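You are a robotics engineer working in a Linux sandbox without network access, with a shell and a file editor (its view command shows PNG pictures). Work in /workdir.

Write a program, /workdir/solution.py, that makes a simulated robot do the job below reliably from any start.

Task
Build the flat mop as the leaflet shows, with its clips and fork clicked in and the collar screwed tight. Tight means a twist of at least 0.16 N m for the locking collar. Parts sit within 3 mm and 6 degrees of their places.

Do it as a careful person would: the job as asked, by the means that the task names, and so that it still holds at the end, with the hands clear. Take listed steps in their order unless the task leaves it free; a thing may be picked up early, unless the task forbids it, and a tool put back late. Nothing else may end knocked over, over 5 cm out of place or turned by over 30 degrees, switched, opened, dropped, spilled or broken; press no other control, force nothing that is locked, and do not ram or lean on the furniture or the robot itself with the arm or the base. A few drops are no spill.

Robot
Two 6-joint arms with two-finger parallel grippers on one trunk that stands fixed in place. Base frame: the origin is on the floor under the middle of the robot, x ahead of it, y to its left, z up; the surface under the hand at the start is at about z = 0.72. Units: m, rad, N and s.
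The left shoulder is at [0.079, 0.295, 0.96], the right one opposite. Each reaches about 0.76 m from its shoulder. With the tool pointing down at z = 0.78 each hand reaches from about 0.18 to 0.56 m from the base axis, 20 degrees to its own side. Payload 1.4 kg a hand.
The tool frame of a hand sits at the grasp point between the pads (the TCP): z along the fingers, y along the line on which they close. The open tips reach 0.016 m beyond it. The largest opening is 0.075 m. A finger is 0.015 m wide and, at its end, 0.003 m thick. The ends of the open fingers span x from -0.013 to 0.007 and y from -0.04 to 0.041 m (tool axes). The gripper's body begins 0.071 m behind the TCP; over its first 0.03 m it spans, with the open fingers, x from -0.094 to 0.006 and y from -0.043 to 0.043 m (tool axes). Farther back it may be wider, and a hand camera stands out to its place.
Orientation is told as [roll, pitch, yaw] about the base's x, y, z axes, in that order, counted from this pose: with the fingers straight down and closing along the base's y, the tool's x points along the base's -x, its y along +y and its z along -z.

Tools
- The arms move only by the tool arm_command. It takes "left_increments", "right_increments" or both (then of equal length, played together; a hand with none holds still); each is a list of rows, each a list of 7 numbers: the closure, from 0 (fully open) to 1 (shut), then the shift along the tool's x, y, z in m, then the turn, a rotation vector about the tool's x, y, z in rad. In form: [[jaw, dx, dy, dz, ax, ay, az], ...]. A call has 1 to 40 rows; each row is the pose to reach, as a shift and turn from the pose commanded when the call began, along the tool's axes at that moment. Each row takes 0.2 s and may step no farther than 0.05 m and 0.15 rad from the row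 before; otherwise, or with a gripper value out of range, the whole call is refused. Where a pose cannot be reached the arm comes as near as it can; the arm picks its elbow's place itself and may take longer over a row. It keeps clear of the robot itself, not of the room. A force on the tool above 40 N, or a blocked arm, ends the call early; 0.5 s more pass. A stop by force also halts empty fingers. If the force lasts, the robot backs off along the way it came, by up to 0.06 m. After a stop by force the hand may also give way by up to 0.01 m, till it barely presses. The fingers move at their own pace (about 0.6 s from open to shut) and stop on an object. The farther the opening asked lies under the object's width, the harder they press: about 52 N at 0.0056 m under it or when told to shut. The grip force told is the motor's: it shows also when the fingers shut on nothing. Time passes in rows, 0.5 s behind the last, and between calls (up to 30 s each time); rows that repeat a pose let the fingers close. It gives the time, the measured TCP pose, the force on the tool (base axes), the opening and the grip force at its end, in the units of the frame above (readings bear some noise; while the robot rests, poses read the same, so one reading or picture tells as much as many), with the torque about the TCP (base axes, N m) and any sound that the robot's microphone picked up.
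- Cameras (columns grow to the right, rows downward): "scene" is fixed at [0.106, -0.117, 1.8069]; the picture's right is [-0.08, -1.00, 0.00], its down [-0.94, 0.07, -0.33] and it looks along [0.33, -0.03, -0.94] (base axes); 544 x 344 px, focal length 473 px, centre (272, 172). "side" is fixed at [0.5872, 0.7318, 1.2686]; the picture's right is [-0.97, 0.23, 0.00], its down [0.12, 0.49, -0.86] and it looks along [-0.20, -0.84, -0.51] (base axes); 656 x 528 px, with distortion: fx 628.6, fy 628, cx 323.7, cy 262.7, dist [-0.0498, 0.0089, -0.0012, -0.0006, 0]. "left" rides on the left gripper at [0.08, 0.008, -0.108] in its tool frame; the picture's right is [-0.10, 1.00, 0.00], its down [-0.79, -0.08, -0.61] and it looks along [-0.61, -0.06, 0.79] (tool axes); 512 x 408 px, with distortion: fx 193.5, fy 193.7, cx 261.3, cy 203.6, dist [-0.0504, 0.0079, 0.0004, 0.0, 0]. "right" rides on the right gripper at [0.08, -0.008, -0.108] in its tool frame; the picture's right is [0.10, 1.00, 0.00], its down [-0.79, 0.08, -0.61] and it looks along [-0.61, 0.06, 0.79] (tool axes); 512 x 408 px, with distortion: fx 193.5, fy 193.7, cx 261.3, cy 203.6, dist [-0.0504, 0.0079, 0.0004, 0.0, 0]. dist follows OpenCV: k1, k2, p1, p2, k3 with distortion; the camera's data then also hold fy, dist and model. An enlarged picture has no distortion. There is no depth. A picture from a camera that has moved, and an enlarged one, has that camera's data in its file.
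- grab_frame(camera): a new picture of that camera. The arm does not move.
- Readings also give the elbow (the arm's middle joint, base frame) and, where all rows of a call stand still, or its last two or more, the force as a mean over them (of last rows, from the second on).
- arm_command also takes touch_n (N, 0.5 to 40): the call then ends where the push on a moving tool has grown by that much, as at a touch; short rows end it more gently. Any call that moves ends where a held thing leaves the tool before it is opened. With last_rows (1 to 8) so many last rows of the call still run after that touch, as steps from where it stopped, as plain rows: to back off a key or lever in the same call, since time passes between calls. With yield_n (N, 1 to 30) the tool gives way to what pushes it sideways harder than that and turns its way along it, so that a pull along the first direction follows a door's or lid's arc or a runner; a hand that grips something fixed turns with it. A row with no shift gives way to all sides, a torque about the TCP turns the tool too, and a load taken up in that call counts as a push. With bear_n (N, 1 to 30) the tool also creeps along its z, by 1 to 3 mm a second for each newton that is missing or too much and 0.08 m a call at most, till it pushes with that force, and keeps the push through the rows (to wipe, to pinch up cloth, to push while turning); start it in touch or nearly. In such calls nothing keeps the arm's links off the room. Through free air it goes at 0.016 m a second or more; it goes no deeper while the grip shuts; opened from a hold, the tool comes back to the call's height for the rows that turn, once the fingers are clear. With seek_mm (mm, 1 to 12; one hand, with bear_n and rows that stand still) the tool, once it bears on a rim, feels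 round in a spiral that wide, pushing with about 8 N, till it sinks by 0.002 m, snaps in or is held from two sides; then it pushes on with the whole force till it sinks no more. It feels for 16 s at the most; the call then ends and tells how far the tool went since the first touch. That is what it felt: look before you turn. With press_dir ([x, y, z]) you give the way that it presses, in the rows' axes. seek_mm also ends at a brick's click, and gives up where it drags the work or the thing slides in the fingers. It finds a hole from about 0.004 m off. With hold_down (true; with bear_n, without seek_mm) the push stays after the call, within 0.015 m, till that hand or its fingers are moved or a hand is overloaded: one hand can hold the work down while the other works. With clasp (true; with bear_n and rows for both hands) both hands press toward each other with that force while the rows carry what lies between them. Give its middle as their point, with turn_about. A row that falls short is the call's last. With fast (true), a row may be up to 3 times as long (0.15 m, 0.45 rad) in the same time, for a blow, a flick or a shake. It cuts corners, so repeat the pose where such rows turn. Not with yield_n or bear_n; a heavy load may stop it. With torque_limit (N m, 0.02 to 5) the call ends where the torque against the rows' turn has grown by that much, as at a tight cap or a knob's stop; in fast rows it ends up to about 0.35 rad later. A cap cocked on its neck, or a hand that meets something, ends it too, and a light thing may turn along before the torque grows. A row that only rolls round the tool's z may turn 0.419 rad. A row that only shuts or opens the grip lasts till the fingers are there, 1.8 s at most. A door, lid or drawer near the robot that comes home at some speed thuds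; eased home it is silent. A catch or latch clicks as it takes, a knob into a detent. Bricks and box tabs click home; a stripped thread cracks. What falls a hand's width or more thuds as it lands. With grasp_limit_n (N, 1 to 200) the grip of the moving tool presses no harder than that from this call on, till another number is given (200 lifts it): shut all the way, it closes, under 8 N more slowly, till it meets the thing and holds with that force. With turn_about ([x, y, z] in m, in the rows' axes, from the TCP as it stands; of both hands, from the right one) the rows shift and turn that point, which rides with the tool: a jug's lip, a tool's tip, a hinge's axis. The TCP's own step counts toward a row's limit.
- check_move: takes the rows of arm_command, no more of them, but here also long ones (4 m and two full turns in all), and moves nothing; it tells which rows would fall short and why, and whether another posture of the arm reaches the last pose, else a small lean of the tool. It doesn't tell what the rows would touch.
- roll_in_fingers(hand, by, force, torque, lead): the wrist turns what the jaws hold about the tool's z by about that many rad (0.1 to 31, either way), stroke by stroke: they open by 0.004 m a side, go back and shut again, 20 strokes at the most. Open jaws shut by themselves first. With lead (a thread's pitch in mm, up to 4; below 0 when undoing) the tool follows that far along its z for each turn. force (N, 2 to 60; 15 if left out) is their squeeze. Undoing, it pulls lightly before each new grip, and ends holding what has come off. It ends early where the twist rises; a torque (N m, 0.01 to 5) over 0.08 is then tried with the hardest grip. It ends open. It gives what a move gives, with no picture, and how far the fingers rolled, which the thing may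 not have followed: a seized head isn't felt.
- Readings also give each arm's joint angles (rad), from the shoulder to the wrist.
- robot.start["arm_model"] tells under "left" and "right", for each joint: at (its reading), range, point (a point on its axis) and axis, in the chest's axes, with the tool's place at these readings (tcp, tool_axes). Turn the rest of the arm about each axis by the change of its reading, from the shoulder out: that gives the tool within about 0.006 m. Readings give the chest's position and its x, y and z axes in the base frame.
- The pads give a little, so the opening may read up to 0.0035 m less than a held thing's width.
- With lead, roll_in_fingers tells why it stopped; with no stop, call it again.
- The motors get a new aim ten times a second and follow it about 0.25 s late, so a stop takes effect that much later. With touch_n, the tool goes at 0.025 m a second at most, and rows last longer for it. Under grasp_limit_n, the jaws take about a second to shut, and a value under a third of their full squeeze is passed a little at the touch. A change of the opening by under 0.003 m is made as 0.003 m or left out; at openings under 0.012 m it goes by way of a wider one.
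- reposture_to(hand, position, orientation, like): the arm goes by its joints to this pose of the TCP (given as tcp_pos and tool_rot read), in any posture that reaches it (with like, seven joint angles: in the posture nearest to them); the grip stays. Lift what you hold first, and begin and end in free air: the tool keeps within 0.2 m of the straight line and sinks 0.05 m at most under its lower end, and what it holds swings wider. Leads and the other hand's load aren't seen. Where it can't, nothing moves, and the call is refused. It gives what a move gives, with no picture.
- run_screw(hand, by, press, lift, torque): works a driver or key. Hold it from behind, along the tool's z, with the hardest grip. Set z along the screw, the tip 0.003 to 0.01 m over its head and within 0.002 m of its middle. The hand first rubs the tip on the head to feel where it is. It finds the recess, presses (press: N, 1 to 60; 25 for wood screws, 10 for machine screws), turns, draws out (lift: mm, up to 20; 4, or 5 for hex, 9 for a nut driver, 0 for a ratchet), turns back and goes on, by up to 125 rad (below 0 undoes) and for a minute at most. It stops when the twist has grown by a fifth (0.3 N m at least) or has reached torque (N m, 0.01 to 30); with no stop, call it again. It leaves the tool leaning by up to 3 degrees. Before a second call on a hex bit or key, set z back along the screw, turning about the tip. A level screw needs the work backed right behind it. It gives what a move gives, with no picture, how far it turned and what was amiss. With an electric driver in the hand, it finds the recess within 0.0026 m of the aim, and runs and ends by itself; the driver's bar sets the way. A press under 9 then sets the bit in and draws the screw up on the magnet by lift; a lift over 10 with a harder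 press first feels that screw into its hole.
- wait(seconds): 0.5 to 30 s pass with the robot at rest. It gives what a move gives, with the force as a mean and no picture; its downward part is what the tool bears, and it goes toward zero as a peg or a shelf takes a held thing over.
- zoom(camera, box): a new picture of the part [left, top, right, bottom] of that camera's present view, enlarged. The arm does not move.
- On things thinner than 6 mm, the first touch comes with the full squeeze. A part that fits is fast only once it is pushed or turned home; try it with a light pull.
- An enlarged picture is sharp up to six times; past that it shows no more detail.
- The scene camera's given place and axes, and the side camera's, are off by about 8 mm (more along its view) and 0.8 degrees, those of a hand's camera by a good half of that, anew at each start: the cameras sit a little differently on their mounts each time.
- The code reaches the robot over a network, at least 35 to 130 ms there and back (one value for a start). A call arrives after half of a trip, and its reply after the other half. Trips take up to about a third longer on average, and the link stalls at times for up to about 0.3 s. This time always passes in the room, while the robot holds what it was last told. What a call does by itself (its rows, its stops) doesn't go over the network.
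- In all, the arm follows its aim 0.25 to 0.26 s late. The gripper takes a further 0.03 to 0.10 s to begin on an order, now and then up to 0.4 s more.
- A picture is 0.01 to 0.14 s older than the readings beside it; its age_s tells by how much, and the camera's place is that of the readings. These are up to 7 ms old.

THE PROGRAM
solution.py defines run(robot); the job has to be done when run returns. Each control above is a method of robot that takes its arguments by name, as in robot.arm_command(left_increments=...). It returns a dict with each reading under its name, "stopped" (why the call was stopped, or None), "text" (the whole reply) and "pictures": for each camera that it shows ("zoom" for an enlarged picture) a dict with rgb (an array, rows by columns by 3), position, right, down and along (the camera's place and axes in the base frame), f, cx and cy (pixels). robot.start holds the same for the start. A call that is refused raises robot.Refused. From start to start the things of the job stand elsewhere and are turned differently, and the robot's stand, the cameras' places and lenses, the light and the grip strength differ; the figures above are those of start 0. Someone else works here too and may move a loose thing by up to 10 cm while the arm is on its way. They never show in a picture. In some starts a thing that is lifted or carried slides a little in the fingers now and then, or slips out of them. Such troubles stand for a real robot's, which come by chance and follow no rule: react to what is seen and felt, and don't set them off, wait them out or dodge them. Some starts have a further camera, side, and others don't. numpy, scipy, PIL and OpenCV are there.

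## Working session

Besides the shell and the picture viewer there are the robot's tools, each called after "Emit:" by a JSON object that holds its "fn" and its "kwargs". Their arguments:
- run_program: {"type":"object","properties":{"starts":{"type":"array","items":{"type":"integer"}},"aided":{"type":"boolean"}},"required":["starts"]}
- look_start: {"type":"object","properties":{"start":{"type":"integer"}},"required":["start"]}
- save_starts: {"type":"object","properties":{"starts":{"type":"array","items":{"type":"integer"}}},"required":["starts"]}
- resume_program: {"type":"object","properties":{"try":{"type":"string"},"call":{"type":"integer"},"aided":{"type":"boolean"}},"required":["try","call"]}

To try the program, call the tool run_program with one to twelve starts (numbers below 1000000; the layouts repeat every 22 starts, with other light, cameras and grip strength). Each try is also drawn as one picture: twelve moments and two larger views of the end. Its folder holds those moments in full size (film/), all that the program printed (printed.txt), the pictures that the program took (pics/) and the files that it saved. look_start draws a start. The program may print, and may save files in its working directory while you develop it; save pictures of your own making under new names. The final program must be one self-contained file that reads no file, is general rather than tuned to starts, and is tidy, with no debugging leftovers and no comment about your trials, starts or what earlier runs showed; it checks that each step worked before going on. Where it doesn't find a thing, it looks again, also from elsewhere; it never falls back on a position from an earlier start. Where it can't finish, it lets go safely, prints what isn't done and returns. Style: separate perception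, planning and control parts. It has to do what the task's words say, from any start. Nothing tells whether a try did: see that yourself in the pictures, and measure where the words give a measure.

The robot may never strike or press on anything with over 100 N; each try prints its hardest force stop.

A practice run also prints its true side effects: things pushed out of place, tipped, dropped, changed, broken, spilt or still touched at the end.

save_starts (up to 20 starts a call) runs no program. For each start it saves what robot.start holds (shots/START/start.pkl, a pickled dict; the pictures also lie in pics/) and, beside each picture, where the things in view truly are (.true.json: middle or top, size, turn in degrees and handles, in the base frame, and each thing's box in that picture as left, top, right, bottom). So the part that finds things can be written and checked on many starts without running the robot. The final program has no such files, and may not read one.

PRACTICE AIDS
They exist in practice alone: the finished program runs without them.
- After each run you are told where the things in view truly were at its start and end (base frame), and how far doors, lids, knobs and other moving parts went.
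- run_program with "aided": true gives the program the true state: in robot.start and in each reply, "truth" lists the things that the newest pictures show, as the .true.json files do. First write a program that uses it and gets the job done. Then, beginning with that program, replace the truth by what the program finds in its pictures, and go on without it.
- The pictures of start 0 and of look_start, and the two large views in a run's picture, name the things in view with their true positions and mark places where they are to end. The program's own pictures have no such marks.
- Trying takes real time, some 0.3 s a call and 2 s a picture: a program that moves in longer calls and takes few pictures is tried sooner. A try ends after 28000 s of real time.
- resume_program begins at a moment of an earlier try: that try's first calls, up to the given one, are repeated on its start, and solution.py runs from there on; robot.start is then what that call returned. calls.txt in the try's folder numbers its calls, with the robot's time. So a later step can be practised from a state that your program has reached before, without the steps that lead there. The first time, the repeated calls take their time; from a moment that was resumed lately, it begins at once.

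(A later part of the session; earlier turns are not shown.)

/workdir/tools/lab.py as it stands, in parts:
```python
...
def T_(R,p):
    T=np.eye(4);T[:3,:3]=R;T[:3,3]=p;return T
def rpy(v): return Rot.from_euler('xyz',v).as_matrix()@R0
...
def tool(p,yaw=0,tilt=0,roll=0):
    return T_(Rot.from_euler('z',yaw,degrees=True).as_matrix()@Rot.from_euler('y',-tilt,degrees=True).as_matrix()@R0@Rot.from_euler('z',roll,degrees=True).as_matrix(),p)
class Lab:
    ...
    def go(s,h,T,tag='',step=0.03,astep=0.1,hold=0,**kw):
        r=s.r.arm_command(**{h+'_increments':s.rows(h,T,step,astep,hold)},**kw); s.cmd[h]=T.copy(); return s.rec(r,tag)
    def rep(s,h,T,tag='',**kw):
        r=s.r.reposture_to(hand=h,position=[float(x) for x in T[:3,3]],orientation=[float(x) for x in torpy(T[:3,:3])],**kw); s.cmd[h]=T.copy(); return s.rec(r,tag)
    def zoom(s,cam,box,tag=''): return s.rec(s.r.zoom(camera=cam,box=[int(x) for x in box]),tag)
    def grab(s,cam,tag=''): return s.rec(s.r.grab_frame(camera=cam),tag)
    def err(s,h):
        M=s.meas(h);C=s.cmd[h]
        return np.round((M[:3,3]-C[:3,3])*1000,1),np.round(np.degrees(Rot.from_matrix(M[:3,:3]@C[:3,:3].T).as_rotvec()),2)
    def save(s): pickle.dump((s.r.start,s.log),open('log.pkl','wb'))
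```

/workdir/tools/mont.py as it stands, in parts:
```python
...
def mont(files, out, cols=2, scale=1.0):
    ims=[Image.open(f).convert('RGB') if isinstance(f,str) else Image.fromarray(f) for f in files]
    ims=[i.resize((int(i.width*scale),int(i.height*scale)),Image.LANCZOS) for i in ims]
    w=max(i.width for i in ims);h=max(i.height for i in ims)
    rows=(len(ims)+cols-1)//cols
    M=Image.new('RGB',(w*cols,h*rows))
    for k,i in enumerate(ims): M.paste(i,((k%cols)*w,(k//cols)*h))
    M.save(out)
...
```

Emit:
{"fn": "run_program", "kwargs": {"starts": [0], "aided": true}}

```text
start 0: the program ran to its end; ended at 89 s after 105 calls; force stops 0; side effects: none; picture: runs/003_start0/film.png
truly, at the start (base frame, m): mop plate middle [0.462, -0.093, 0.729], turned -89.0 degrees; handle socket middle [0.645, -0.103, 0.759], turned 95.0 degrees; pivot pin middle [0.448, 0.175, 0.728], turned 70.0 degrees; handle tube middle [0.508, -0.328, 0.834], turned -101.0 degrees; cloth clip middle [0.404, 0.083, 0.73], turned 164.0 degrees; cloth clip middle [0.634, -0.046, 0.73], turned 58.0 degrees; cloth clip middle [0.571, 0.071, 0.73], turned -161.0 degrees; cloth clip middle [0.392, 0.264, 0.73], turned -153.0 degrees; swivel fork middle [0.547, 0.167, 0.736], turned -36.0 degrees; locking collar middle [0.511, -0.432, 0.733], turned 143.0 degrees; brown card box lid flap middle [0.533, 0.325, 0.721], turned to 0.0 degrees (shut 90.0, open 0.0); brown card box right lid wing middle [0.432, 0.421, 0.721], turned to 0.0 degrees (shut 90.0, open 0.0); handle stand middle [0.508, -0.328, 0.745], turned -101.0 degrees; brown card box lid middle [0.533, 0.424, 0.721], turned to 0.0 degrees (shut 90.0, open 0.0); brown card box right back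 ear middle [0.422, 0.528, 0.721], turned to 0.0 degrees (shut 90.0, open 0.0); brown card box left lid wing middle [0.634, 0.421, 0.721], turned to 0.0 degrees (shut 90.0, open 0.0)
truly, at the end (base frame, m): mop plate middle [0.462, -0.093, 0.729], turned -89.0 degrees; handle socket middle [0.645, -0.103, 0.759], turned 95.0 degrees; pivot pin middle [0.448, 0.175, 0.728], turned 70.0 degrees; handle tube middle [0.508, -0.328, 0.834], turned -101.0 degrees; cloth clip middle [0.404, 0.083, 0.73], turned 164.0 degrees; cloth clip middle [0.634, -0.046, 0.73], turned 58.0 degrees; cloth clip middle [0.571, 0.071, 0.73], turned -161.0 degrees; cloth clip middle [0.392, 0.264, 0.73], turned -153.0 degrees; swivel fork middle [0.547, 0.167, 0.736], turned -36.0 degrees; locking collar middle [0.511, -0.432, 0.733], turned 143.0 degrees; brown card box right lid wing middle [0.432, 0.421, 0.721], turned to 0.0 degrees (shut 90.0, open 0.0); handle stand middle [0.508, -0.328, 0.745], turned -101.0 degrees; brown card box lid flap middle [0.533, 0.325, 0.721], turned to 0.0 degrees (shut 90.0, open 0.0); brown card box lid middle [0.533, 0.424, 0.721], turned to 0.0 degrees (shut 90.0, open 0.0); brown card box back wall middle [0.533, 0.528, 0.721], turned to -0.0 degrees (shut 90.0, open 0.0); brown card box left lid wing middle [0.634, 0.421, 0.721], turned to 0.0 degrees (shut 90.0, open 0.0)
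truly, parts that move: brown card box lid flap turns from 90 (shut) to 0 (open) degrees: 0 at the start, 0 to 0 on the way, 0 at the end; brown card box right lid wing turns from 90 (shut) to 0 (open) degrees: 0 at the start, 0 to 0 on the way, 0 at the end; brown card box lid turns from 90 (shut) to 0 (open) degrees: 0 at the start, 0 to 0 on the way, 0 at the end; brown card box right back ear turns from 90 (shut) to 0 (open) degrees: 0 at the start, 0 to 0 on the way, 0 at the end; brown card box left lid wing turns from 90 (shut) to 0 (open) degrees: 0 at the start, 0 to 0 on the way, 0 at the end; brown card box back wall turns from 90 (shut) to 0 (open) degrees: -0 at the start, -0 to -0 on the way, -0 at the end
0.3605, -0.0798, 0.8513] [0.5 0.2 2.8] [ 0.4   0.11 -0.  ] [3.0, 2.3, -0.6] [0.567, 0.607, 0.0, 1.548, 0.984, 1.566, 0.567] 77.0
2 -1 [ 0.36  -0.08   0.847] [0.3607, -0.0795, 0.8498] [0.7 0.5 2.8] [0.4 0.  0. ] [-4.8, -3.1, 0.4] [0.567, 0.611, 0.0, 1.55, 0.977, 1.566, 0.567] 77.8
2 -1 [ 0.36   -0.08    0.8455] [0.3607, -0.079, 0.849] [0.7 1.  3.5] [ 0.4  -0.11  0.  ] [-0.1, 0.4, 1.1] [0.567, 0.611, 0.0, 1.553, 0.974, 1.566, 0.567] 78.6
2 -1 [ 0.36  -0.08   0.844] [0.3608, -0.0791, 0.8466] [0.8 0.9 2.6] [0.4 0.  0. ] [0.2, 0.2, 0.6] [0.567, 0.616, 0.0, 1.553, 0.969, 1.566, 0.567] 79.5
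2 -1 [ 0.36   -0.08    0.8425] [0.3598, -0.0793, 0.8453] [-0.2  0.7  2.8] [ 0.4   0.11 -0.  ] [0.2, 0.3, 0.4] [0.569, 0.616, 0.0, 1.56, 0.962, 1.566, 0.567] 80.3
2 -1 [ 0.36  -0.08   0.841] [0.36, -0.0793, 0.8441] [0.  0.7 3.1] [0.4 0.  0. ] [0.0, 0.3, 0.8] [0.567, 0.616, 0.0, 1.564, 0.956, 1.566, 0.567] 81.1
2 -1 [ 0.36   -0.08    0.8395] [0.3607, -0.0798, 0.8424] [0.7 0.2 2.9] [ 0.4  -0.   -0.11] [-4.5, -2.8, 0.2] [0.565, 0.621, 0.0, 1.564, 0.955, 1.566, 0.567] 81.9
2 -1 [ 0.36  -0.08   0.838] [0.3609, -0.079, 0.8409] [0.9 1.  2.9] [ 0.4  -0.11  0.  ] [-0.7, -1.0, 0.3] [0.567, 0.623, 0.0, 1.566, 0.948, 1.566, 0.567] 82.8
2 1 [ 0.36   -0.08    0.8395] [0.3609, -0.0793, 0.8413] [0.9 0.7 1.8] [0.4 0.  0. ] [2.7, 1.1, 0.5] [0.567, 0.623, 0.0, 1.566, 0.949, 1.566, 0.567] 83.6
2 1 [ 0.36  -0.08   0.841] [0.3604, -0.079, 0.8413] [0.4 1.  0.3] [0.4 0.  0. ] [0.4, 0.0, -0.5] [0.569, 0.623, 0.0, 1.566, 0.949, 1.566, 0.567] 84.4
2 1 [ 0.36   -0.08    0.8425] [0.3599, -0.0796, 0.8413] [-0.1  0.4 -1.2] [ 0.29  0.23 -0.  ] [-0.6, -1.3, -0.8] [0.569, 0.623, 0.0, 1.566, 0.955, 1.566, 0.567] 85.2
2 1 [ 0.36  -0.08   0.844] [0.36, -0.0794, 0.8424] [ 0.   0.6 -1.6] [ 0.17  0.23 -0.  ] [-1.0, -1.3, -1.0] [0.569, 0.623, 0.0, 1.56, 0.96, 1.566, 0.567] 86.0
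2 1 [ 0.36   -0.08    0.8455] [0.3593, -0.08, 0.8429] [-0.7  0.  -2.6] [ 0.11  0.4  -0.  ] [1.0, -0.6, -0.9] [0.567, 0.623, 0.0, 1.56, 0.963, 1.566, 0.567] 86.8
2 1 [ 0.36  -0.08   0.847] [0.359, -0.0803, 0.8437] [-1.  -0.3 -3.3] [0.   0.52 0.  ] [0.0, 0.6, 0.2] [0.567, 0.623, 0.0, 1.557, 0.969, 1.566, 0.567] 87.7
2 1 [ 0.36   -0.08    0.8485] [0.3588, -0.0805, 0.8448] [-1.2 -0.5 -3.7] [0.   0.57 0.  ] [-2.0, -1.6, -0.7] [0.567, 0.621, 0.0, 1.555, 0.974, 1.566, 0.567] 88.5
2 1 [ 0.36 -0.08  0.85] [0.3597, -0.0797, 0.8475] [-0.3  0.3 -2.5] [ 0.11  0.52 -0.  ] [3.0, 1.8, -0.7] [0.567, 0.62, 0.0, 1.548, 0.981, 1.566, 0.567] 89.3
29.82752251625061
```

```bash
cd /workdir; R=runs/003_start0; head -c 2600 $R/printed.txt; echo; grep -E '^[01] -?1 ' $R/printed.txt | cut -d'[' -f1,4,5,7 | head -64; ls $R $R/pics | head -40; head -8 $R/calls.txt | cut -c1-200
```

```text
time: 1.6
left_tcp_pos: [0.3329, 0.213, 0.9381]
left_tool_rot: [0.004, 0.0, -0.001]
left_wrist_force: [0.0, 0.1, 0.4]
left_torque: [0.02, 0.0, -0.02]
left_gripper_width: 0.075
left_gripper_force: 0.0
left_joint angles: [0.269, 0.229, 0.0, 1.738, 1.176, 1.574, 0.269]
left_elbow: [0.1369, 0.279, 1.217]
right_tcp_pos: [0.3, -0.2997, 0.9524]
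right_tool_rot: [-0.002, -0.003, 0.005]
right_wrist_force: [-2.6, -0.9, -1.6]
right_torque: [-0.03, 0.02, 0.02]
right_gripper_width: 0.075
right_gripper_force: 0.1
right_joint angles: [0.002, 0.047, 0.0, 1.885, 1.204, 1.573, -0.003]
right_elbow: [0.0931, -0.3, 1.224]
right joints allow a turn about the tool's z of: [2.094, -2.094]
chest position: [0.0001, 0.0001, 0.9599]
chest axes: [[1.0, 0.0, 0.0], [0.0, 1.0, 0.0], [0.0, 0.0, 1.0]] ['stopped', 'text', 'time', 'left_tcp_pos', 'left_tool_rot', 'left_wrist_force', 'left_torque', 'left_gripper_width', 'left_gripper_force', 'left_joint angles', 'left_elbow', 'right_tcp_pos', 'right_tool_rot', 'right_wrist_force', 'right_torque', 'right_gripper_width', 'right_gripper_force', 'right_joint angles', 'right_elbow', "right joints allow a turn about the tool's z of", 'chest position', 'chest axes', 'truth', 'pictures'] [] 0.4805305004119873
{'stopped': None, 'text': 'right hand would fall short: row 2 (row 2: joint 4 at its end (1 is at the shoulder); short by 0.299 m and 0.0 rad; no clear posture reaches the last pose from here)', 'right hand would fall short': 'row 2 (row 2: joint 4 at its end (1 is at the shoulder); short by 0.299 m and 0.0 rad; no clear posture reaches the last pose from here)', 'truth': [{'name': 'mop plate', 'centre': [0.462, -0.093, 0.729], 'size': [0.272, 0.107, 0.018], 'yaw': -89.0, 'tilt': 0, 'foot_top_z': [0.72, 0.738]}, {'name': 'handle socket', 'centre': [0.645, -0.103, 0.759], 'size': [0.032, 0.032, 0.078], 'yaw': 95.0, 'tilt': 0, 'foot_top_z': [0.72, 0.798]}, {'name': 'pivot pin', 'centre': [0.448, 0.175, 0.728], 'size': [0.07, 0.016, 0.016], 'yaw': 70.0, 'tilt': 0, 'foot_top_z': [0.72, 0.736]}, {'name': 'handle tube', 'centre': [0.508, -0.328, 0.834], 'size': [0.022, 0.022, 0.212], 'yaw': -101.0, 'tilt':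 0, 'foot_top_z': [0.728, 0.94]}, {'name': 'cloth clip', 'centre': [0.404, 0.083, 0.73], 'size': [0.028, 0.028, 0.019], 'yaw': 164.0, 'tilt': 0, 'foot_top_z': [0.72, 0.739]}, {'name': 'cloth clip', 'centre': [0.634, -0.046, 0.73], 'size': [0.028, 0.028, 0.019], 'yaw': 58.0, 'tilt': 0, 'foot_top_z': [0.72, 0.739]}, {'name': 'cloth clip', 'centre': [0.571, 0.071, 0.73], 'size': [0.028, 0.028, 0.019], 'yaw': -161.0, 'tilt': 0, 'foot_top_z': [0.72, 0.73
0 1 [-1.9  1.6  1.3] [ 0.29  0.23 -0.06] [0.569, 0.611, 0.0, 1.545, 0.988, 1.564, 0.571] 11.0
0 1 [-0.6  2.2  1.6] [ 0.52 -0.   -0.11] [0.567, 0.616, 0.0, 1.532, 0.988, 1.564, 0.567] 11.8
0 1 [-1.   1.7  1.4] [ 0.4   0.11 -0.11] [0.565, 0.621, 0.0, 1.525, 0.991, 1.564, 0.567] 12.7
0 1 [-1.   1.7  1.4] [ 0.4   0.11 -0.11] [0.564, 0.625, 0.0, 1.52, 0.995, 1.564, 0.564] 13.5
0 1 [-1.6  1.5  0.9] [ 0.4   0.11 -0.  ] [0.562, 0.628, 0.0, 1.517, 0.995, 1.564, 0.562] 14.3
0 1 [-1.2  2.4  0.9] [ 0.4   0.11 -0.  ] [0.562, 0.635, 0.0, 1.503, 1.0, 1.564, 0.562] 15.2
0 1 [-1.5  1.7  1.6] [0.52 0.   0.  ] [0.559, 0.635, 0.0, 1.499, 1.002, 1.564, 0.559] 16.0
0 1 [-0.9  1.5  1. ] [ 0.4   0.11 -0.11] [0.555, 0.644, 0.0, 1.489, 1.005, 1.564, 0.557] 16.8
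0 -1 [0.5 1.8 1. ] [0.52 0.   0.  ] [0.555, 0.644, 0.0, 1.489, 1.005, 1.564, 0.557] 17.6
0 -1 [0.7 1.8 0.5] [ 0.4   0.23 -0.  ] [0.557, 0.644, 0.0, 1.494, 1.005, 1.564, 0.557] 18.5
0 -1 [ 0.2  0.6 -1. ] [0.17 0.52 0.11] [0.559, 0.642, 0.0, 1.501, 1.004, 1.564, 0.557] 19.3
0 -1 [ 0.2  0.5 -1.9] [0.11 0.63 0.11] [0.559, 0.641, 0.0, 1.508, 1.002, 1.564, 0.557] 20.1
0 -1 [-0.1  0.2 -1.6] [0.11 0.63 0.11] [0.56, 0.635, 0.0, 1.517, 1.0, 1.564, 0.56] 20.9
0 -1 [-0.6  0.1 -2.3] [0.11 0.69 0.11] [0.564, 0.63, 0.0, 1.529, 0.993, 1.564, 0.562] 21.7
0 -1 [ 0.  -0.3 -2. ] [0.11 0.69 0.11] [0.564, 0.625, 0.0, 1.534, 0.991, 1.564, 0.562] 22.6
0 -1 [-0.5  0.  -1.8] [0.11 0.63 0.11] [0.567, 0.62, 0.0, 1.543, 0.988, 1.564, 0.565] 23.4
0 -1 [ 0.  -0.8 -1.6] [0.11 0.63 0.11] [0.567, 0.614, 0.0, 1.55, 0.984, 1.564, 0.565] 24.2
0 -1 [-0.9  0.4 -2.5] [0.11 0.69 0.11] [0.572, 0.613, 0.0, 1.559, 0.979, 1.564, 0.569] 25.0
0 -1 [-0.4  0.6 -2.2] [0.11 0.63 0.11] [0.574, 0.607, 0.0, 1.564, 0.977, 1.564, 0.572] 25.8
0 -1 [-0.2  0.4 -2.2] [0.11 0.63 0.11] [0.576, 0.602, 0.0, 1.573, 0.974, 1.564, 0.574] 26.6
0 -1 [-0.7 -0.4 -1.8] [0.11 0.63 0.11] [0.576, 0.595, 0.0, 1.583, 0.972, 1.564, 0.576] 27.4
0 -1 [ 0.2  0.2 -1.6] [0.11 0.63 0.11] [0.578, 0.593, 0.0, 1.587, 0.97, 1.564, 0.578] 28.3
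0 -1 [-0.4  0.1 -1.6] [ 0.11  0.69 -0.  ] [0.581, 0.588, 0.0, 1.595, 0.969, 1.564, 0.579] 29.1
0 -1 [-0.7 -0.3 -1.1] [0.11 0.69 0.11] [0.583, 0.581, 0.0, 1.604, 0.967, 1.564, 0.581] 29.9
0 1 [-1.9 -0.5 -1.4] [0.   0.69 0.  ] [0.581, 0.581, 0.0, 1.602, 0.965, 1.564, 0.581] 30.7
0 1 [-2.5  0.1 -0.8] [ 0.11  0.52 -0.  ] [0.581, 0.583, 0.0, 1.599, 0.967, 1.564, 0.581] 31.6
0 1 [-1.2  0.7  0.9] [ 0.4   0.23 -0.12] [0.579, 0.583, 0.0, 1.59, 0.967, 1.564, 0.581] 32.4
0 1 [-0.9  1.5  0.7] [ 0.4   0.11 -0.11] [0.578, 0.588, 0.0, 1.581, 0.969, 1.564, 0.579] 33.2
0 1 [-1.3  1.8  1. ] [ 0.4   0.11 -0.11] [0.578, 0.592, 0.0, 1.574, 0.972, 1.564, 0.578] 34.0
0 1 [-1.3  2.2  1.2] [ 0.52 -0.   -0.11] [0.576, 0.595, 0.0, 1.567, 0.974, 1.564, 0.578] 34.9
0 1 [-0.8  2.   1.4] [ 0.52 -0.   -0.11] [0.572, 0.6, 0.0, 1.559, 0.977, 1.564, 0.574] 35.7
0 1 [-1.2  2.2  1.6] [ 0.4  -0.   -0.11] [0.572, 0.606, 0.0, 1.55, 0.983, 1.564, 0.574] 36.5
1 1 [-1.2  1.2  0.7] [ 0.4   0.11 -0.  ] [0.572, 0.607, 0.0, 1.55, 0.981, 1.564, 0.574] 37.3
1 1 [-0.6  0.3  1.2] [0.52 0.   0.  ] [0.574, 0.609, 0.0, 1.546, 0.983, 1.564, 0.574] 38.2
1 1 [0.2 0.2 1. ] [0.52 0.   0.  ] [0.576, 0.614, 0.0, 1.536, 0.986, 1.564, 0.576] 39.0
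1 1 [0.2 0.2 1.3] [0.52 0.   0.  ] [0.579, 0.618, 0.0, 1.531, 0.988, 1.564, 0.578] 39.8
1 1 [ 0.  -0.2  1.5] [0.4 0.  0. ] [0.581, 0.621, 0.0, 1.525, 0.991, 1.564, 0.581] 40.6
1 1 [ 0.2 -0.4  1.4] [0.4  0.   0.11] [0.583, 0.623, 0.0, 1.522, 0.993, 1.564, 0.583] 41.5
1 1 [ 0.1 -0.3  1.6] [0.4  0.11 0.11] [0.586, 0.627, 0.0, 1.515, 0.997, 1.564, 0.586] 42.3
1 1 [0.2 0.1 1.8] [0.4  0.11 0.11] [0.59, 0.63, 0.0, 1.508, 1.0, 1.564, 0.59] 43.1
1 -1 [1.  1.1 1.8] [0.46 0.   0.  ] [0.588, 0.63, 0.0, 1.51, 0.998, 1.564, 0.588] 43.9
1 -1 [0.5 1.5 1.3] [ 0.4   0.11 -0.11] [0.586, 0.63, 0.0, 1.511, 0.997, 1.564, 0.588] 44.8
1 -1 [-0.2  1.6  0.3] [ 0.29  0.29 -0.12] [0.586, 0.63, 0.0, 1.517, 0.998, 1.564, 0.586] 45.6
1 -1 [-1.2  2.  -0.4] [ 0.11  0.52 -0.  ] [0.585, 0.628, 0.0, 1.522, 0.997, 1.564, 0.585] 46.4
1 -1 [-1.1  1.4 -0.7] [ 0.12  0.52 -0.12] [0.579, 0.627, 0.0, 1.529, 0.993, 1.564, 0.581] 47.2
1 -1 [-1.7  1.7 -2.4] [ 0.    0.69 -0.11] [0.578, 0.627, 0.0, 1.534, 0.99, 1.564, 0.579] 48.0
1 -1 [-1.9  0.9 -1.6] [ 0.    0.69 -0.11] [0.572, 0.62, 0.0, 1.541, 0.99, 1.564, 0.574] 48.9
1 -1 [-1.8  1.5 -1.5] [ 0.    0.69 -0.11] [0.572, 0.618, 0.0, 1.545, 0.99, 1.564, 0.574] 49.7
1 -1 [-2.   1.3 -1.2] [ 0.    0.69 -0.11] [0.569, 0.614, 0.0, 1.55, 0.986, 1.564, 0.571] 50.5
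1 -1 [-2.2  1.2 -2.1] [ 0.    0.69 -0.11] [0.565, 0.611, 0.0, 1.559, 0.981, 1.564, 0.567] 51.4
1 -1 [-1.8  1.2 -1.9] [ 0.12  0.63 -0.12] [0.562, 0.607, 0.0, 1.562, 0.979, 1.564, 0.564] 52.2
1 -1 [-1.1  0.9 -1.9] [ 0.    0.63 -0.11] [0.557, 0.607, 0.0, 1.564, 0.979, 1.564, 0.559] 53.0
1 -1 [-0.9  1.6 -1.8] [0.   0.63 0.  ] [0.555, 0.606, 0.0, 1.566, 0.979, 1.564, 0.557] 53.8
1 -1 [-0.9  1.5 -1.7] [ 0.    0.63 -0.11] [0.552, 0.602, 0.0, 1.569, 0.977, 1.566, 0.553] 54.7
1 -1 [-1.1  1.8 -1.4] [ 0.11  0.52 -0.  ] [0.55, 0.599, 0.0, 1.576, 0.974, 1.566, 0.55] 55.5
1 -1 [-0.1  1.4 -1.5] [ 0.12  0.52 -0.12] [0.545, 0.597, 0.0, 1.58, 0.972, 1.566, 0.546] 56.3
1 1 [-0.6  0.4 -1.5] [ 0.11  0.52 -0.  ] [0.546, 0.597, 0.0, 1.578, 0.974, 1.566, 0.546] 57.1
1 1 [-1.1 -0.3 -1.5] [ 0.11  0.52 -0.  ] [0.548, 0.597, 0.0, 1.578, 0.974, 1.566, 0.548] 58.0
1 1 [-1.2 -0.5 -1.2] [ 0.11  0.52 -0.  ] [0.552, 0.597, 0.0, 1.576, 0.974, 1.566, 0.552] 58.8
1 1 [0.6 0.  0.6] [0.4  0.11 0.11] [0.553, 0.597, 0.0, 1.569, 0.974, 1.566, 0.553] 59.6
1 1 [ 0.8 -0.4  0.9] [0.4  0.   0.11] [0.555, 0.597, 0.0, 1.566, 0.976, 1.566, 0.555] 60.5
1 1 [ 0.3 -0.6  1.2] [0.4  0.   0.11] [0.559, 0.599, 0.0, 1.562, 0.977, 1.566, 0.557] 61.3
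1 1 [ 0.2 -0.6  1.4] [0.4  0.   0.11] [0.562, 0.6, 0.0, 1.559, 0.977, 1.566, 0.56] 62.1
1 1 [0.3 0.3 1.6] [0.4  0.   0.11] [0.567, 0.606, 0.0, 1.55, 0.981, 1.564, 0.565] 62.9
runs/003_start0:
calls.txt
film
film.png
log.pkl
pics
printed.txt
solution.py

runs/003_start0/pics:
000_left.json
000_left.png
000_right.json
000_right.png
000_scene.json
000_scene.png
000_side.json
000_side.png
006_left.json
006_left.png
007_side.json
007_side.png
008_right.json
008_right.png
1 1.6 s arm_command
2 1.7 s check_move
3 4.0 s arm_command
4 7.6 s arm_command
5 7.7 s grab_frame
6 7.8 s grab_frame
7 7.9 s grab_frame
8 9.0 s reposture_to
```

View /workdir/runs/003_start0/film.png

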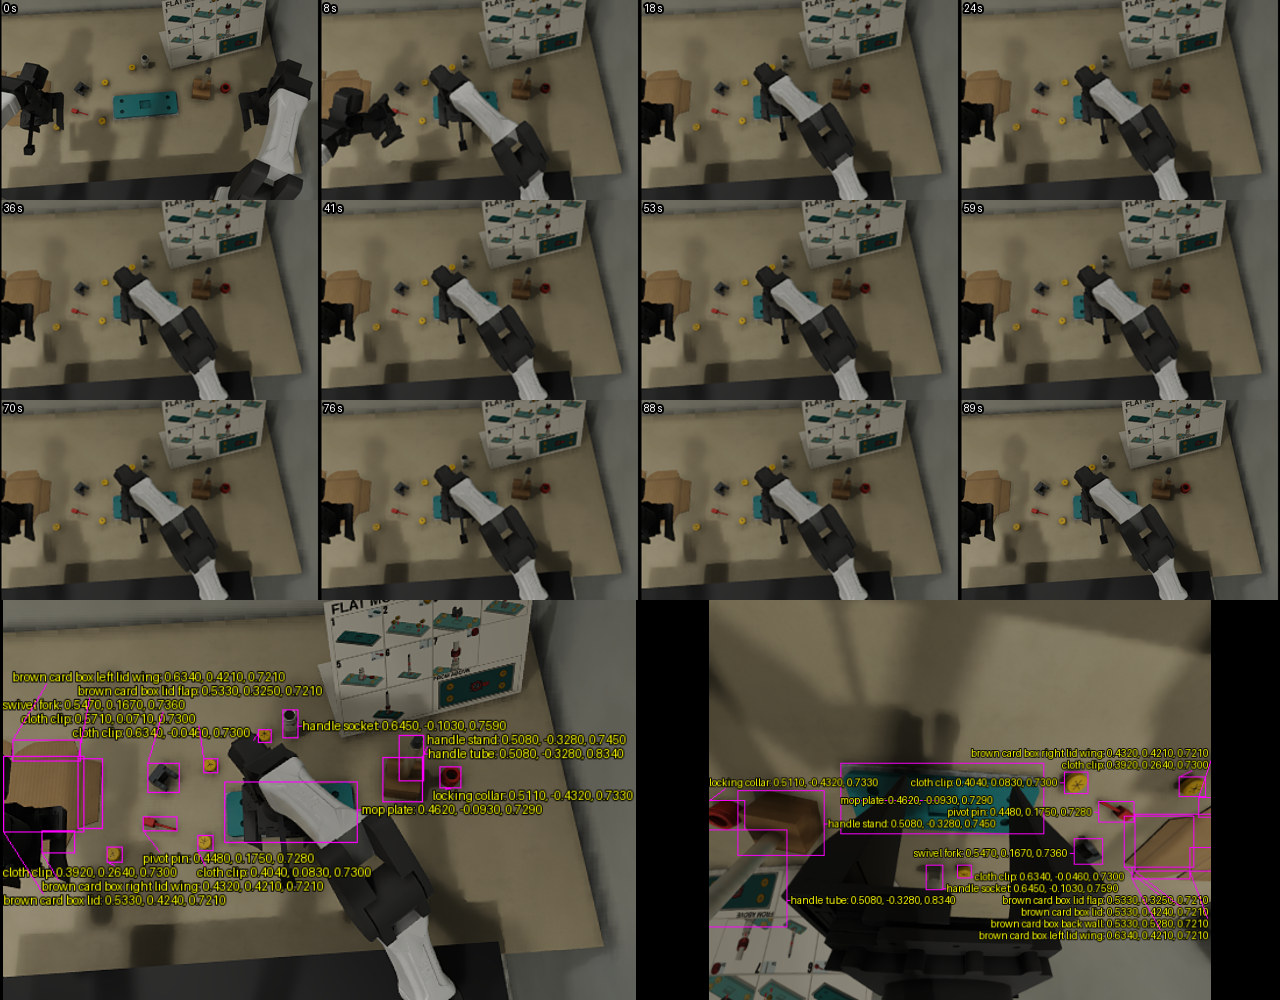

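```bash
cd /workdir; cat > tools/kin.py <<'EOF'
import numpy as np
from scipy.spatial.transform import Rotation as Rot
IDX=[0,1,3,4,5,6]
class Kin:
    def __init__(s,m,chest=(0,0,0.96)):
        s.at=np.array(m['at'])[IDX]; s.pt=np.array(m['point'])[IDX]+chest; s.ax=np.array(m['axis'])[IDX]
        s.ax/=np.linalg.norm(s.ax,axis=1)[:,None]
        s.rng=np.array(m['range'])[IDX]
        s.T=np.eye(4); s.T[:3,:3]=Rot.from_matrix(np.array(m['tool_axes']).T).as_matrix(); s.T[:3,3]=np.array(m['tcp'])+chest
    def fk(s,q,jac=False):
        T=np.eye(4); P=[];A=[]
        for i in range(6):
            P.append(T[:3,:3]@s.pt[i]+T[:3,3]);A.append(T[:3,:3]@s.ax[i])
            R=Rot.from_rotvec(s.ax[i]*(q[i]-s.at[i])).as_matrix()
            E=np.eye(4);E[:3,:3]=R;E[:3,3]=s.pt[i]-R@s.pt[i]; T=T@E
        T=T@s.T
        if not jac: return T
        P=np.array(P);A=np.array(A)
        return T,np.vstack([np.cross(A,T[:3,3]-P).T,A.T]),P,A
    def ik(s,T,q):
        q=np.array(q,float)
        for _ in range(50):
            F,J,_,_=s.fk(q,True)
            e=np.r_[T[:3,3]-F[:3,3],Rot.from_matrix(T[:3,:3]@F[:3,:3].T).as_rotvec()]
            if np.abs(e).max()<1e-7: break
            d=np.linalg.solve(J.T@J+1e-8*np.eye(6),J.T@e); q+=d/max(1,np.abs(d).max()/0.3)
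        return q
EOF
cat > /tmp/a.py <<'EOF'
import sys; sys.path.insert(0,'tools')
from kin import *; from lab import *
np.set_printoptions(suppress=True,linewidth=200,precision=4)
st,log=pickle.load(open('runs/003_start0/log.pkl','rb'))
for h in ('left','right'):
    K=Kin(st['arm_model'][h]); T,J,P,A=K.fk(np.array([0,0,np.pi/2,np.pi/2,np.pi/2,0]),True); print(h);print(T);print(P);print(A)
for l in log[:9]+log[9::3][:32]:
    r=l['r']
    if 'right_tcp_pos' not in r: continue
    q=np.array(r['right_joint angles'])[IDX]; M=T_(rpy(r['right_tool_rot']),r['right_tcp_pos'])
    F=K.fk(q); qm=K.ik(M,q); qc=K.ik(l['cmd']['right'],q)
    print(l['tag'],np.round((F[:3,3]-M[:3,3])*1e3,1),np.round((qm-q)*1e3,1),np.round((qm-qc)*1e3,1))
EOF
python3 /tmp/a.py
cat > exp.py <<'EOF'
def run(robot):
    L=Lab(robot)
    L.go('left',tool([0.3,0.3,1.0]))
    L.rep('right',tool([0.36,0.0,0.95]))
    L.zoom('side',[290,20,560,300],'g_open')
    L.go('right',tool([0.36,0.0,0.95],yaw=-60))
    L.zoom('side',[290,20,560,300],'g_open')
    L.go('right',tool([0.36,0.0,0.95],yaw=90))
    L.zoom('side',[290,20,560,300],'g_open')
    L.jaw['right']=1
    L.go('right',tool([0.36,0.0,0.95],yaw=90),hold=3)
    L.zoom('side',[290,20,560,300],'g_shut')
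    L.go('right',tool([0.36,0.0,0.95],yaw=0),hold=3)
    L.zoom('side',[290,20,560,300],'g_shut')
    L.grab('right')
    L.go('right',tool([0.36,0.0,0.95],yaw=-60))
    L.zoom('side',[290,20,560,300],'g_shut')
    L.save()
EOF
cat tools/lab.py exp.py > solution.py
```

```text
left
[[-1.     -0.      0.0001  0.281 ]
 [-0.      1.      0.      0.3   ]
 [-0.0001  0.     -1.      1.0437]
 [ 0.      0.      0.      1.    ]]
[[0.06   0.3    0.9191]
 [0.08   0.2999 0.96  ]
 [0.08   0.3    1.224 ]
 [0.325  0.3    1.284 ]
 [0.3645 0.3    1.21  ]
 [0.325  0.3    1.1747]]
[[ 0.      0.     -1.    ]
 [ 0.      1.      0.    ]
 [ 0.      1.     -0.    ]
 [ 0.      1.     -0.    ]
 [ 1.     -0.      0.0001]
 [-0.0001 -0.      1.    ]]
right
[[-1.      0.     -0.0001  0.2809]
 [ 0.      1.      0.     -0.3   ]
 [ 0.0001  0.     -1.      1.0437]
 [ 0.      0.      0.      1.    ]]
[[ 0.06   -0.3     0.9191]
 [ 0.08   -0.3     0.96  ]
 [ 0.08   -0.3     1.224 ]
 [ 0.325  -0.3     1.284 ]
 [ 0.3645 -0.3     1.21  ]
 [ 0.325  -0.3     1.1747]]
[[ 0.      0.      1.    ]
 [ 0.0001  1.      0.    ]
 [ 0.0001  1.     -0.    ]
 [ 0.0001  1.      0.    ]
 [-1.      0.0001  0.    ]
 [-0.0001  0.     -1.    ]]
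a [ 0.1 -0.3  0.3] [ 1.1  2.2 -0.5  0.8 -0.2  1.1] [ 3.  -3.9 -6.   6.9  2.  -2. ]
b [-0.2  0.2  0.3] [-1.2 -0.3  1.5 -1.8 -0.6 -0.2] [ 0.6 -5.2  3.9 -3.9 -7.4 -2.4]
c [-0.1 -0.2  0.1] [-0.1  0.1  0.1 -0.9 -0.6  0.9] [-0.3 -4.8  2.6 -2.9 -7.4 -3.2]
d [ 0.  -0.4  0.1] [ 0.5  0.2 -0.1 -0.8 -0.6  1.5] [ 0.3 -4.6  2.4 -2.9 -7.4 -2.7]
e [-0.1  0.1 -0.3] [-0.8 -1.8  1.3 -1.  -0.4  1.2] [ 2.2 -6.1 -2.6  2.8 -9.2  4.2]
step [-0.3 -0.7 -0.4] [ 1.2  0.3 -2.4  0.3  0.5  0.2] [ 3.1 -3.7  1.4  3.  -6.4  4.1]
step [ 0.4 -0.1  0.2] [ 0.2 -0.4  1.6 -0.5 -0.8  2.1] [ 2.1 -4.1  0.  -0.8 -7.6  4.1]
step [-0.4 -0.1 -0.1] [-0.4  0.9 -2.1  0.6 -0.2 -0.4] [ 2.3 -5.   4.8 -1.9 -7.   2.3]
step [0.  0.1 0.1] [-0.2  1.2 -1.5  1.8 -0.2 -0.2] [ 1.2 -3.1  1.3 -0.2 -7.   3.2]
step [-0.3  0.4  0.3] [-1.5  1.2 -0.4 -0.2 -0.5 -1.5] [-1.8  9.3 -9.5  6.3 -7.3 -3.8]
step [-0.4 -0.  -0.1] [-1.   0.1 -0.6 -0.9 -1.2 -1. ] [-2.1 10.4 -5.1  3.9 -8.1 -4.1]
step [0.4 0.3 0.3] [-0.5  0.4  1.2  0.2 -0.7 -0.6] [-4.6  8.7 -5.4  4.9 -7.6 -6.6]
step [-0.1  0.1  0.2] [-0.8  1.1 -0.8  0.4 -0.8 -0.9] [-1.9 11.2 -6.8  3.8 -7.6 -3.9]
step [-0.3 -0.3 -0.1] [-0.5 -0.1 -0.5 -1.  -1.4  1.5] [-2.7  9.7 -6.6  5.8 -8.3 -2.7]
step [ 0.  -0.4 -0.1] [ 1.  -0.4  0.1 -0.8  0.2  1. ] [ 0.9 -0.1  5.3  1.2 -6.6  0.9]
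step [0.1 0.2 0.2] [-0.5  0.7 -0.2  0.8 -0.1  1.5] [ 2.4 -3.7  2.2 -0.6 -7.   4.5]
step [-0.1 -0.2 -0.1] [ 0.6 -0.7  0.4 -1.   1.   0.6] [ 3.5 -5.   1.5 -0.3 -5.9  5.6]
step [0.1 0.2 0.6] [-0.6  0.7  1.6 -1.7 -0.7 -0.7] [-2.9 -4.7  3.5 -3.7 -7.6 -2.9]
step [ 0.1 -0.2  0.1] [ 1.1  0.3 -0.2 -0.4  1.  -0.9] [-3.2 -5.3  2.9 -1.4 -5.8 -5.2]
step [-0.3 -0.5 -0.2] [ 0.6  0.8 -2.3  0.6  0.2  0.6] [-1.8 -0.9 -6.   2.5 -6.7 -1.8]
step [-0.3  0.2  0.3] [-0.7  1.6 -1.3  0.7  0.2 -0.7] [ 3.   7.2 -8.4  7.7 -6.6  3. ]
step [ 0.3 -0.5  0.2] [ 1.7  0.9 -0.3  0.   0.3  1.6] [ 1.5  7.5 -3.3  5.9 -6.5  3.5]
step [-0.1 -0.2 -0. ] [ 0.4  1.3 -2.1  1.5  0.4  0.3] [ 2.6  7.9 -1.7  4.  -6.4  4.5]
step [-0.3 -0.2 -0. ] [ 0.6  1.3 -2.4  1.   1.  -1.5] [ 2.2 11.6 -9.3  7.  -5.8  2.1]
step [-0.5 -0.2 -0.3] [-0.8  0.7 -2.4  0.9 -1.6  0.1] [ 0.3 10.6 -9.1  5.2 -6.4  2.3]
step [-0.1 -0.   0.3] [-0.7  2.  -1.7  0.9 -1.6 -0.8] [-2.1  3.3  1.4  1.9 -6.4 -2.1]
step [-0.  -0.2  0.1] [-0.1  0.5 -0.4 -0.3 -1.1 -0.1] [-3.9 -4.9  3.  -1.8 -5.9 -5.9]
step [-0.2  0.1 -0.2] [-0.   0.1 -1.1  0.8  0.9 -0. ] [-2.1 -2.2 -0.9 -0.6 -5.9 -4. ]
step [-0.3 -0.3 -0.4] [-0.5 -0.8 -0.5 -0.6 -2.1 -0.6] [-2.6  2.7  2.  -3.2 -6.9 -4.6]
step [ 0.4 -0.1  0.1] [ 0.   0.2  0.6  0.3 -1.7 -0. ] [-2.   7.2  2.9 -3.6 -6.5 -4. ]
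step [-0.2 -0.5 -0.2] [ 0.   0.4 -1.5  0.2 -1.7 -0. ] [-2.   5.6 -4.5  5.4 -6.5 -4. ]
step [ 0.2 -0.3 -0.3] [ 0.7  0.  -1.1  1.7 -0.5  0.7] [-1.3 -0.4 -4.8  4.2 -5.3 -1.3]
step [ 0.1 -0.3 -0.2] [ 0.7 -0.8  0.4 -0.6  0.   0.7] [-1.4 -5.1 -5.5  5.1 -4.8 -1.4]
step [-0.2 -0.7 -0.2] [ 1.2 -0.1 -1.1 -0.7  0.   1.2] [-0.8 -5.6 -6.   6.1 -4.8 -0.8]
step [ 0.6 -0.3  0.1] [ 1.1  0.5 -0.2  1.5 -1.1  1.1] [-1.  -6.3 -2.7  5.3 -5.9 -0.9]
step [-0.1 -0.2 -0.3] [-0.1  0.3 -1.4  1.  -1.1 -0.1] [-2.1 -1.8 -4.7  2.7 -5.9 -2.1]
step [-0.2  0.1  0.2] [-0.6  0.8 -0.3 -0.2  0.1  1.3] [-0.7  5.2 -1.1 -2.4 -4.7 -0.7]
step [ 0.2 -0.2  0.1] [ 0.4 -0.2  0.6 -0.5 -0.5  0.3] [-1.6  8.4  3.7 -3.7 -5.4 -1.7]
```

Emit:
{"fn": "run_program", "kwargs": {"starts": [0]}}

```text
start 0: the program ran to its end; ended at 20 s after 14 calls; force stops 0; side effects: none; picture: runs/004_start0/film.png
truly, at the start (base frame, m): mop plate middle [0.462, -0.093, 0.729], turned -89.0 degrees; handle socket middle [0.645, -0.103, 0.759], turned 95.0 degrees; pivot pin middle [0.448, 0.175, 0.728], turned 70.0 degrees; handle tube middle [0.508, -0.328, 0.834], turned -101.0 degrees; cloth clip middle [0.404, 0.083, 0.73], turned 164.0 degrees; cloth clip middle [0.634, -0.046, 0.73], turned 58.0 degrees; cloth clip middle [0.571, 0.071, 0.73], turned -161.0 degrees; cloth clip middle [0.392, 0.264, 0.73], turned -153.0 degrees; swivel fork middle [0.547, 0.167, 0.736], turned -36.0 degrees; locking collar middle [0.511, -0.432, 0.733], turned 143.0 degrees; brown card box lid flap middle [0.533, 0.325, 0.721], turned to 0.0 degrees (shut 90.0, open 0.0); brown card box right lid wing middle [0.432, 0.421, 0.721], turned to 0.0 degrees (shut 90.0, open 0.0); handle stand middle [0.508, -0.328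, 0.745], turned -101.0 degrees; brown card box lid middle [0.533, 0.424, 0.721], turned to 0.0 degrees (shut 90.0, open 0.0); brown card box right back ear middle [0.422, 0.528, 0.721], turned to 0.0 degrees (shut 90.0, open 0.0); brown card box left lid wing middle [0.634, 0.421, 0.721], turned to 0.0 degrees (shut 90.0, open 0.0)
truly, at the end (base frame, m): mop plate middle [0.462, -0.093, 0.729], turned -89.0 degrees; handle socket middle [0.645, -0.103, 0.759], turned 95.0 degrees; pivot pin middle [0.448, 0.175, 0.728], turned 70.0 degrees; handle tube middle [0.508, -0.328, 0.834], turned -101.0 degrees; cloth clip middle [0.404, 0.083, 0.73], turned 164.0 degrees; cloth clip middle [0.634, -0.046, 0.73], turned 58.0 degrees; cloth clip middle [0.571, 0.071, 0.73], turned -161.0 degrees; cloth clip middle [0.392, 0.264, 0.73], turned -153.0 degrees; swivel fork middle [0.547, 0.167, 0.736], turned -36.0 degrees; locking collar middle [0.511, -0.432, 0.733], turned 143.0 degrees; brown card box right lid wing middle [0.432, 0.421, 0.721], turned to 0.0 degrees (shut 90.0, open 0.0); brown card box lid flap middle [0.533, 0.325, 0.721], turned to 0.0 degrees (shut 90.0, open 0.0); brown card box right back ear middle [0.422, 0.528, 0.721], turned to 0.0 degrees (shut 90.0, open 0.0); brown card box lid middle [0.533, 0.424, 0.721], turned to 0.0 degrees (shut 90.0, open 0.0); handle stand middle [0.508, -0.328, 0.745], turned -101.0 degrees; brown card box back wall middle [0.533, 0.528, 0.721], turned to -0.0 degrees (shut 90.0, open 0.0)
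truly, parts that move: brown card box lid flap turns from 90 (shut) to 0 (open) degrees: 0 at the start, 0 to 0 on the way, 0 at the end; brown card box right lid wing turns from 90 (shut) to 0 (open) degrees: 0 at the start, 0 to 0 on the way, 0 at the end; brown card box lid turns from 90 (shut) to 0 (open) degrees: 0 at the start, 0 to 0 on the way, 0 at the end; brown card box right back ear turns from 90 (shut) to 0 (open) degrees: 0 at the start, 0 to 0 on the way, 0 at the end; brown card box left lid wing turns from 90 (shut) to 0 (open) degrees: 0 at the start, 0 to 0 on the way, 0 at the end; brown card box back wall turns from 90 (shut) to 0 (open) degrees: -0 at the start, -0 to -0 on the way, -0 at the end
```

```bash
cd /workdir; cat > /tmp/a.py <<'EOF'
import glob,cv2,numpy as np,sys
sys.path.insert(0,'tools'); from mont import mont
fs=sorted(glob.glob('runs/004_start0/pics/*_zoom.png'))
ims=[(np.clip(cv2.imread(f)[:,:,::-1]/255.,0,1)**0.55*255).astype(np.uint8) for f in fs]
mont(ims,'view/a.png',3,0.85)
EOF
python3 /tmp/a.py
```

```text
(no output)
```

View /workdir/view/a.png

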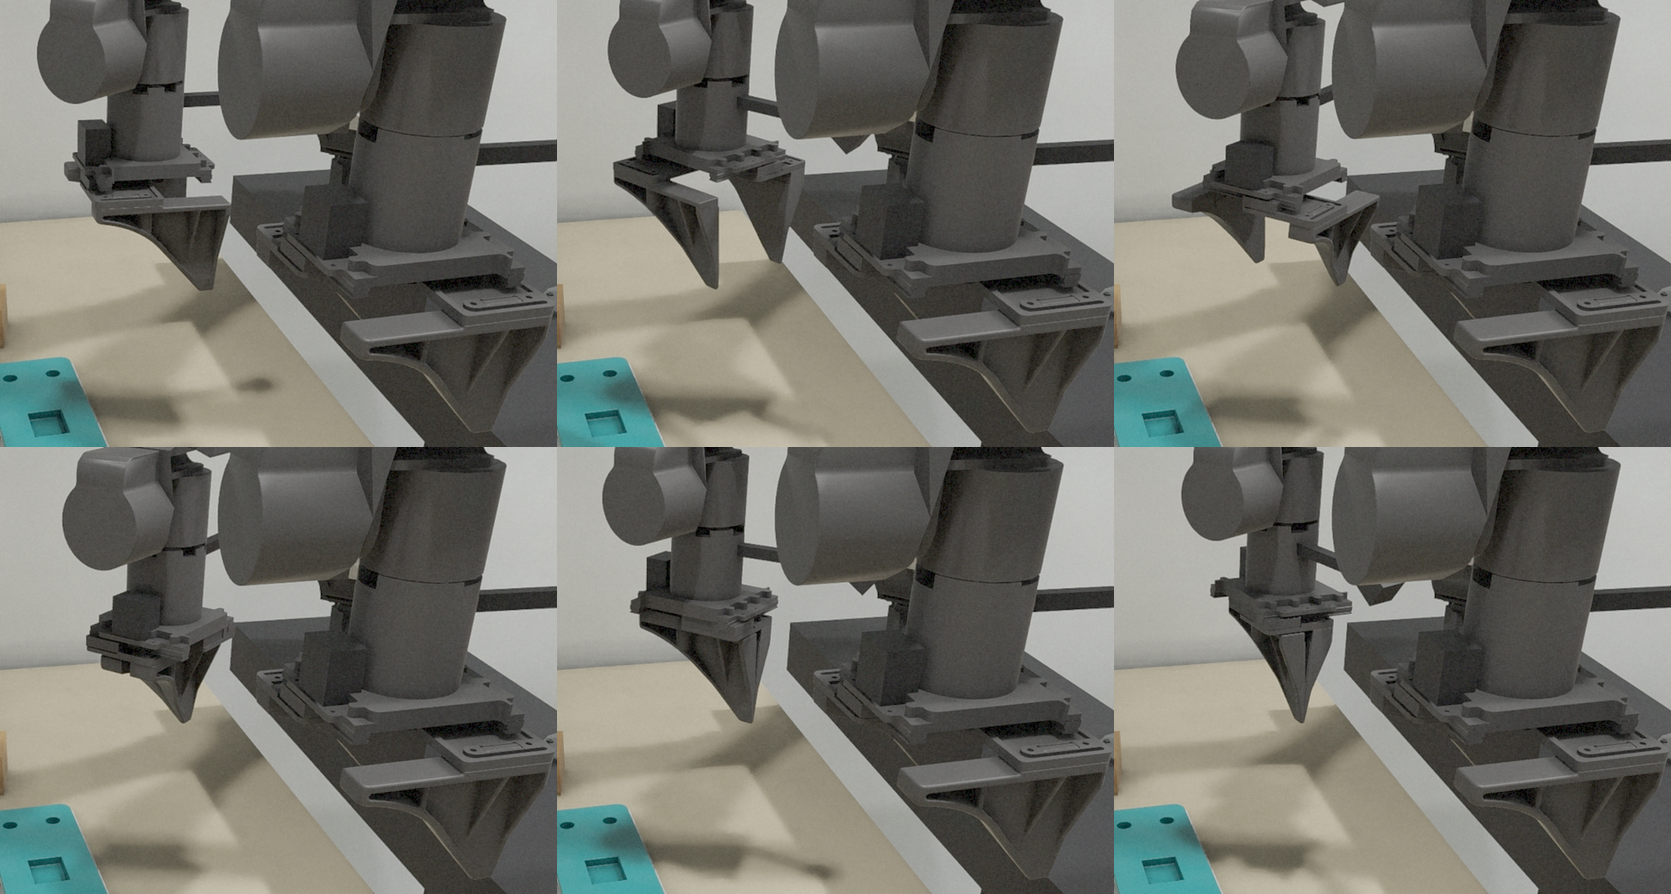

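```bash
cd /workdir; cat > exp.py <<'EOF'
def run(robot):
    L=Lab(robot)
    c=robot.start['pictures']['side']; C=np.array(c['position'])
    def box(p,w):
        d=p-C; u=c['cx']+c['f']*(d@c['right'])/(d@c['along']); v=c['cy']+c['f']*(d@c['down'])/(d@c['along'])
        return [u-w,v-w*0.8,u+w,v+w*0.8]
    p=np.array([0.42,0.15,0.9]); v=p-C; v/=np.linalg.norm(v)
    z=np.array([0,0,-1.]); z-=v*(z@v); z/=np.linalg.norm(z)
    for jaw in (0,1):
        L.jaw['left']=jaw
        y=-v; L.go('left',T_(np.c_[np.cross(y,z),y,z],p),hold=3); print(L.err('left'))
        L.zoom('side',box(p-0.1*z,190),'xz')
        x=-v; L.go('left',T_(np.c_[x,np.cross(z,x),z],p),hold=3); print(L.err('left'))
        L.zoom('side',box(p-0.1*z,190),'yz')
        L.zoom('side',box(p-0.02*z,80),'yz')
        y=-v; L.go('left',T_(np.c_[np.cross(y,z),y,z],p),hold=3); print(L.err('left'))
        L.zoom('side',box(p-0.02*z,80),'xz')
    L.go('left',tool([0.3,0.35,1.0]))
    for tilt,xy in ((0,(0.33,-0.3)),(70,(0.40,-0.22))):
        L.go('right',tool([*xy,0.86],tilt=tilt,yaw=10))
        L.jaw['right']=1
        L.go('right',tool([*xy,0.82],tilt=tilt,yaw=10),hold=3)
        r=L.go('right',tool([*xy,0.715],tilt=tilt,yaw=10),step=0.005,touch_n=8)
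        print(r['text'])
        L.grab('right')
        print(robot.check_move(right_increments=[[1,0,0,0,0,0,0]])['text'])
        r=robot.arm_command(right_increments=[[1,0,0,0,0,0,0]]); print(r['right_tcp_pos'],r['right_wrist_force'])
        L.rep('right',tool([*xy,0.86],tilt=tilt,yaw=10)); print(L.err('right'))
    L.save()
EOF
cat tools/lab.py exp.py > solution.py
```

```text
(no output)
```

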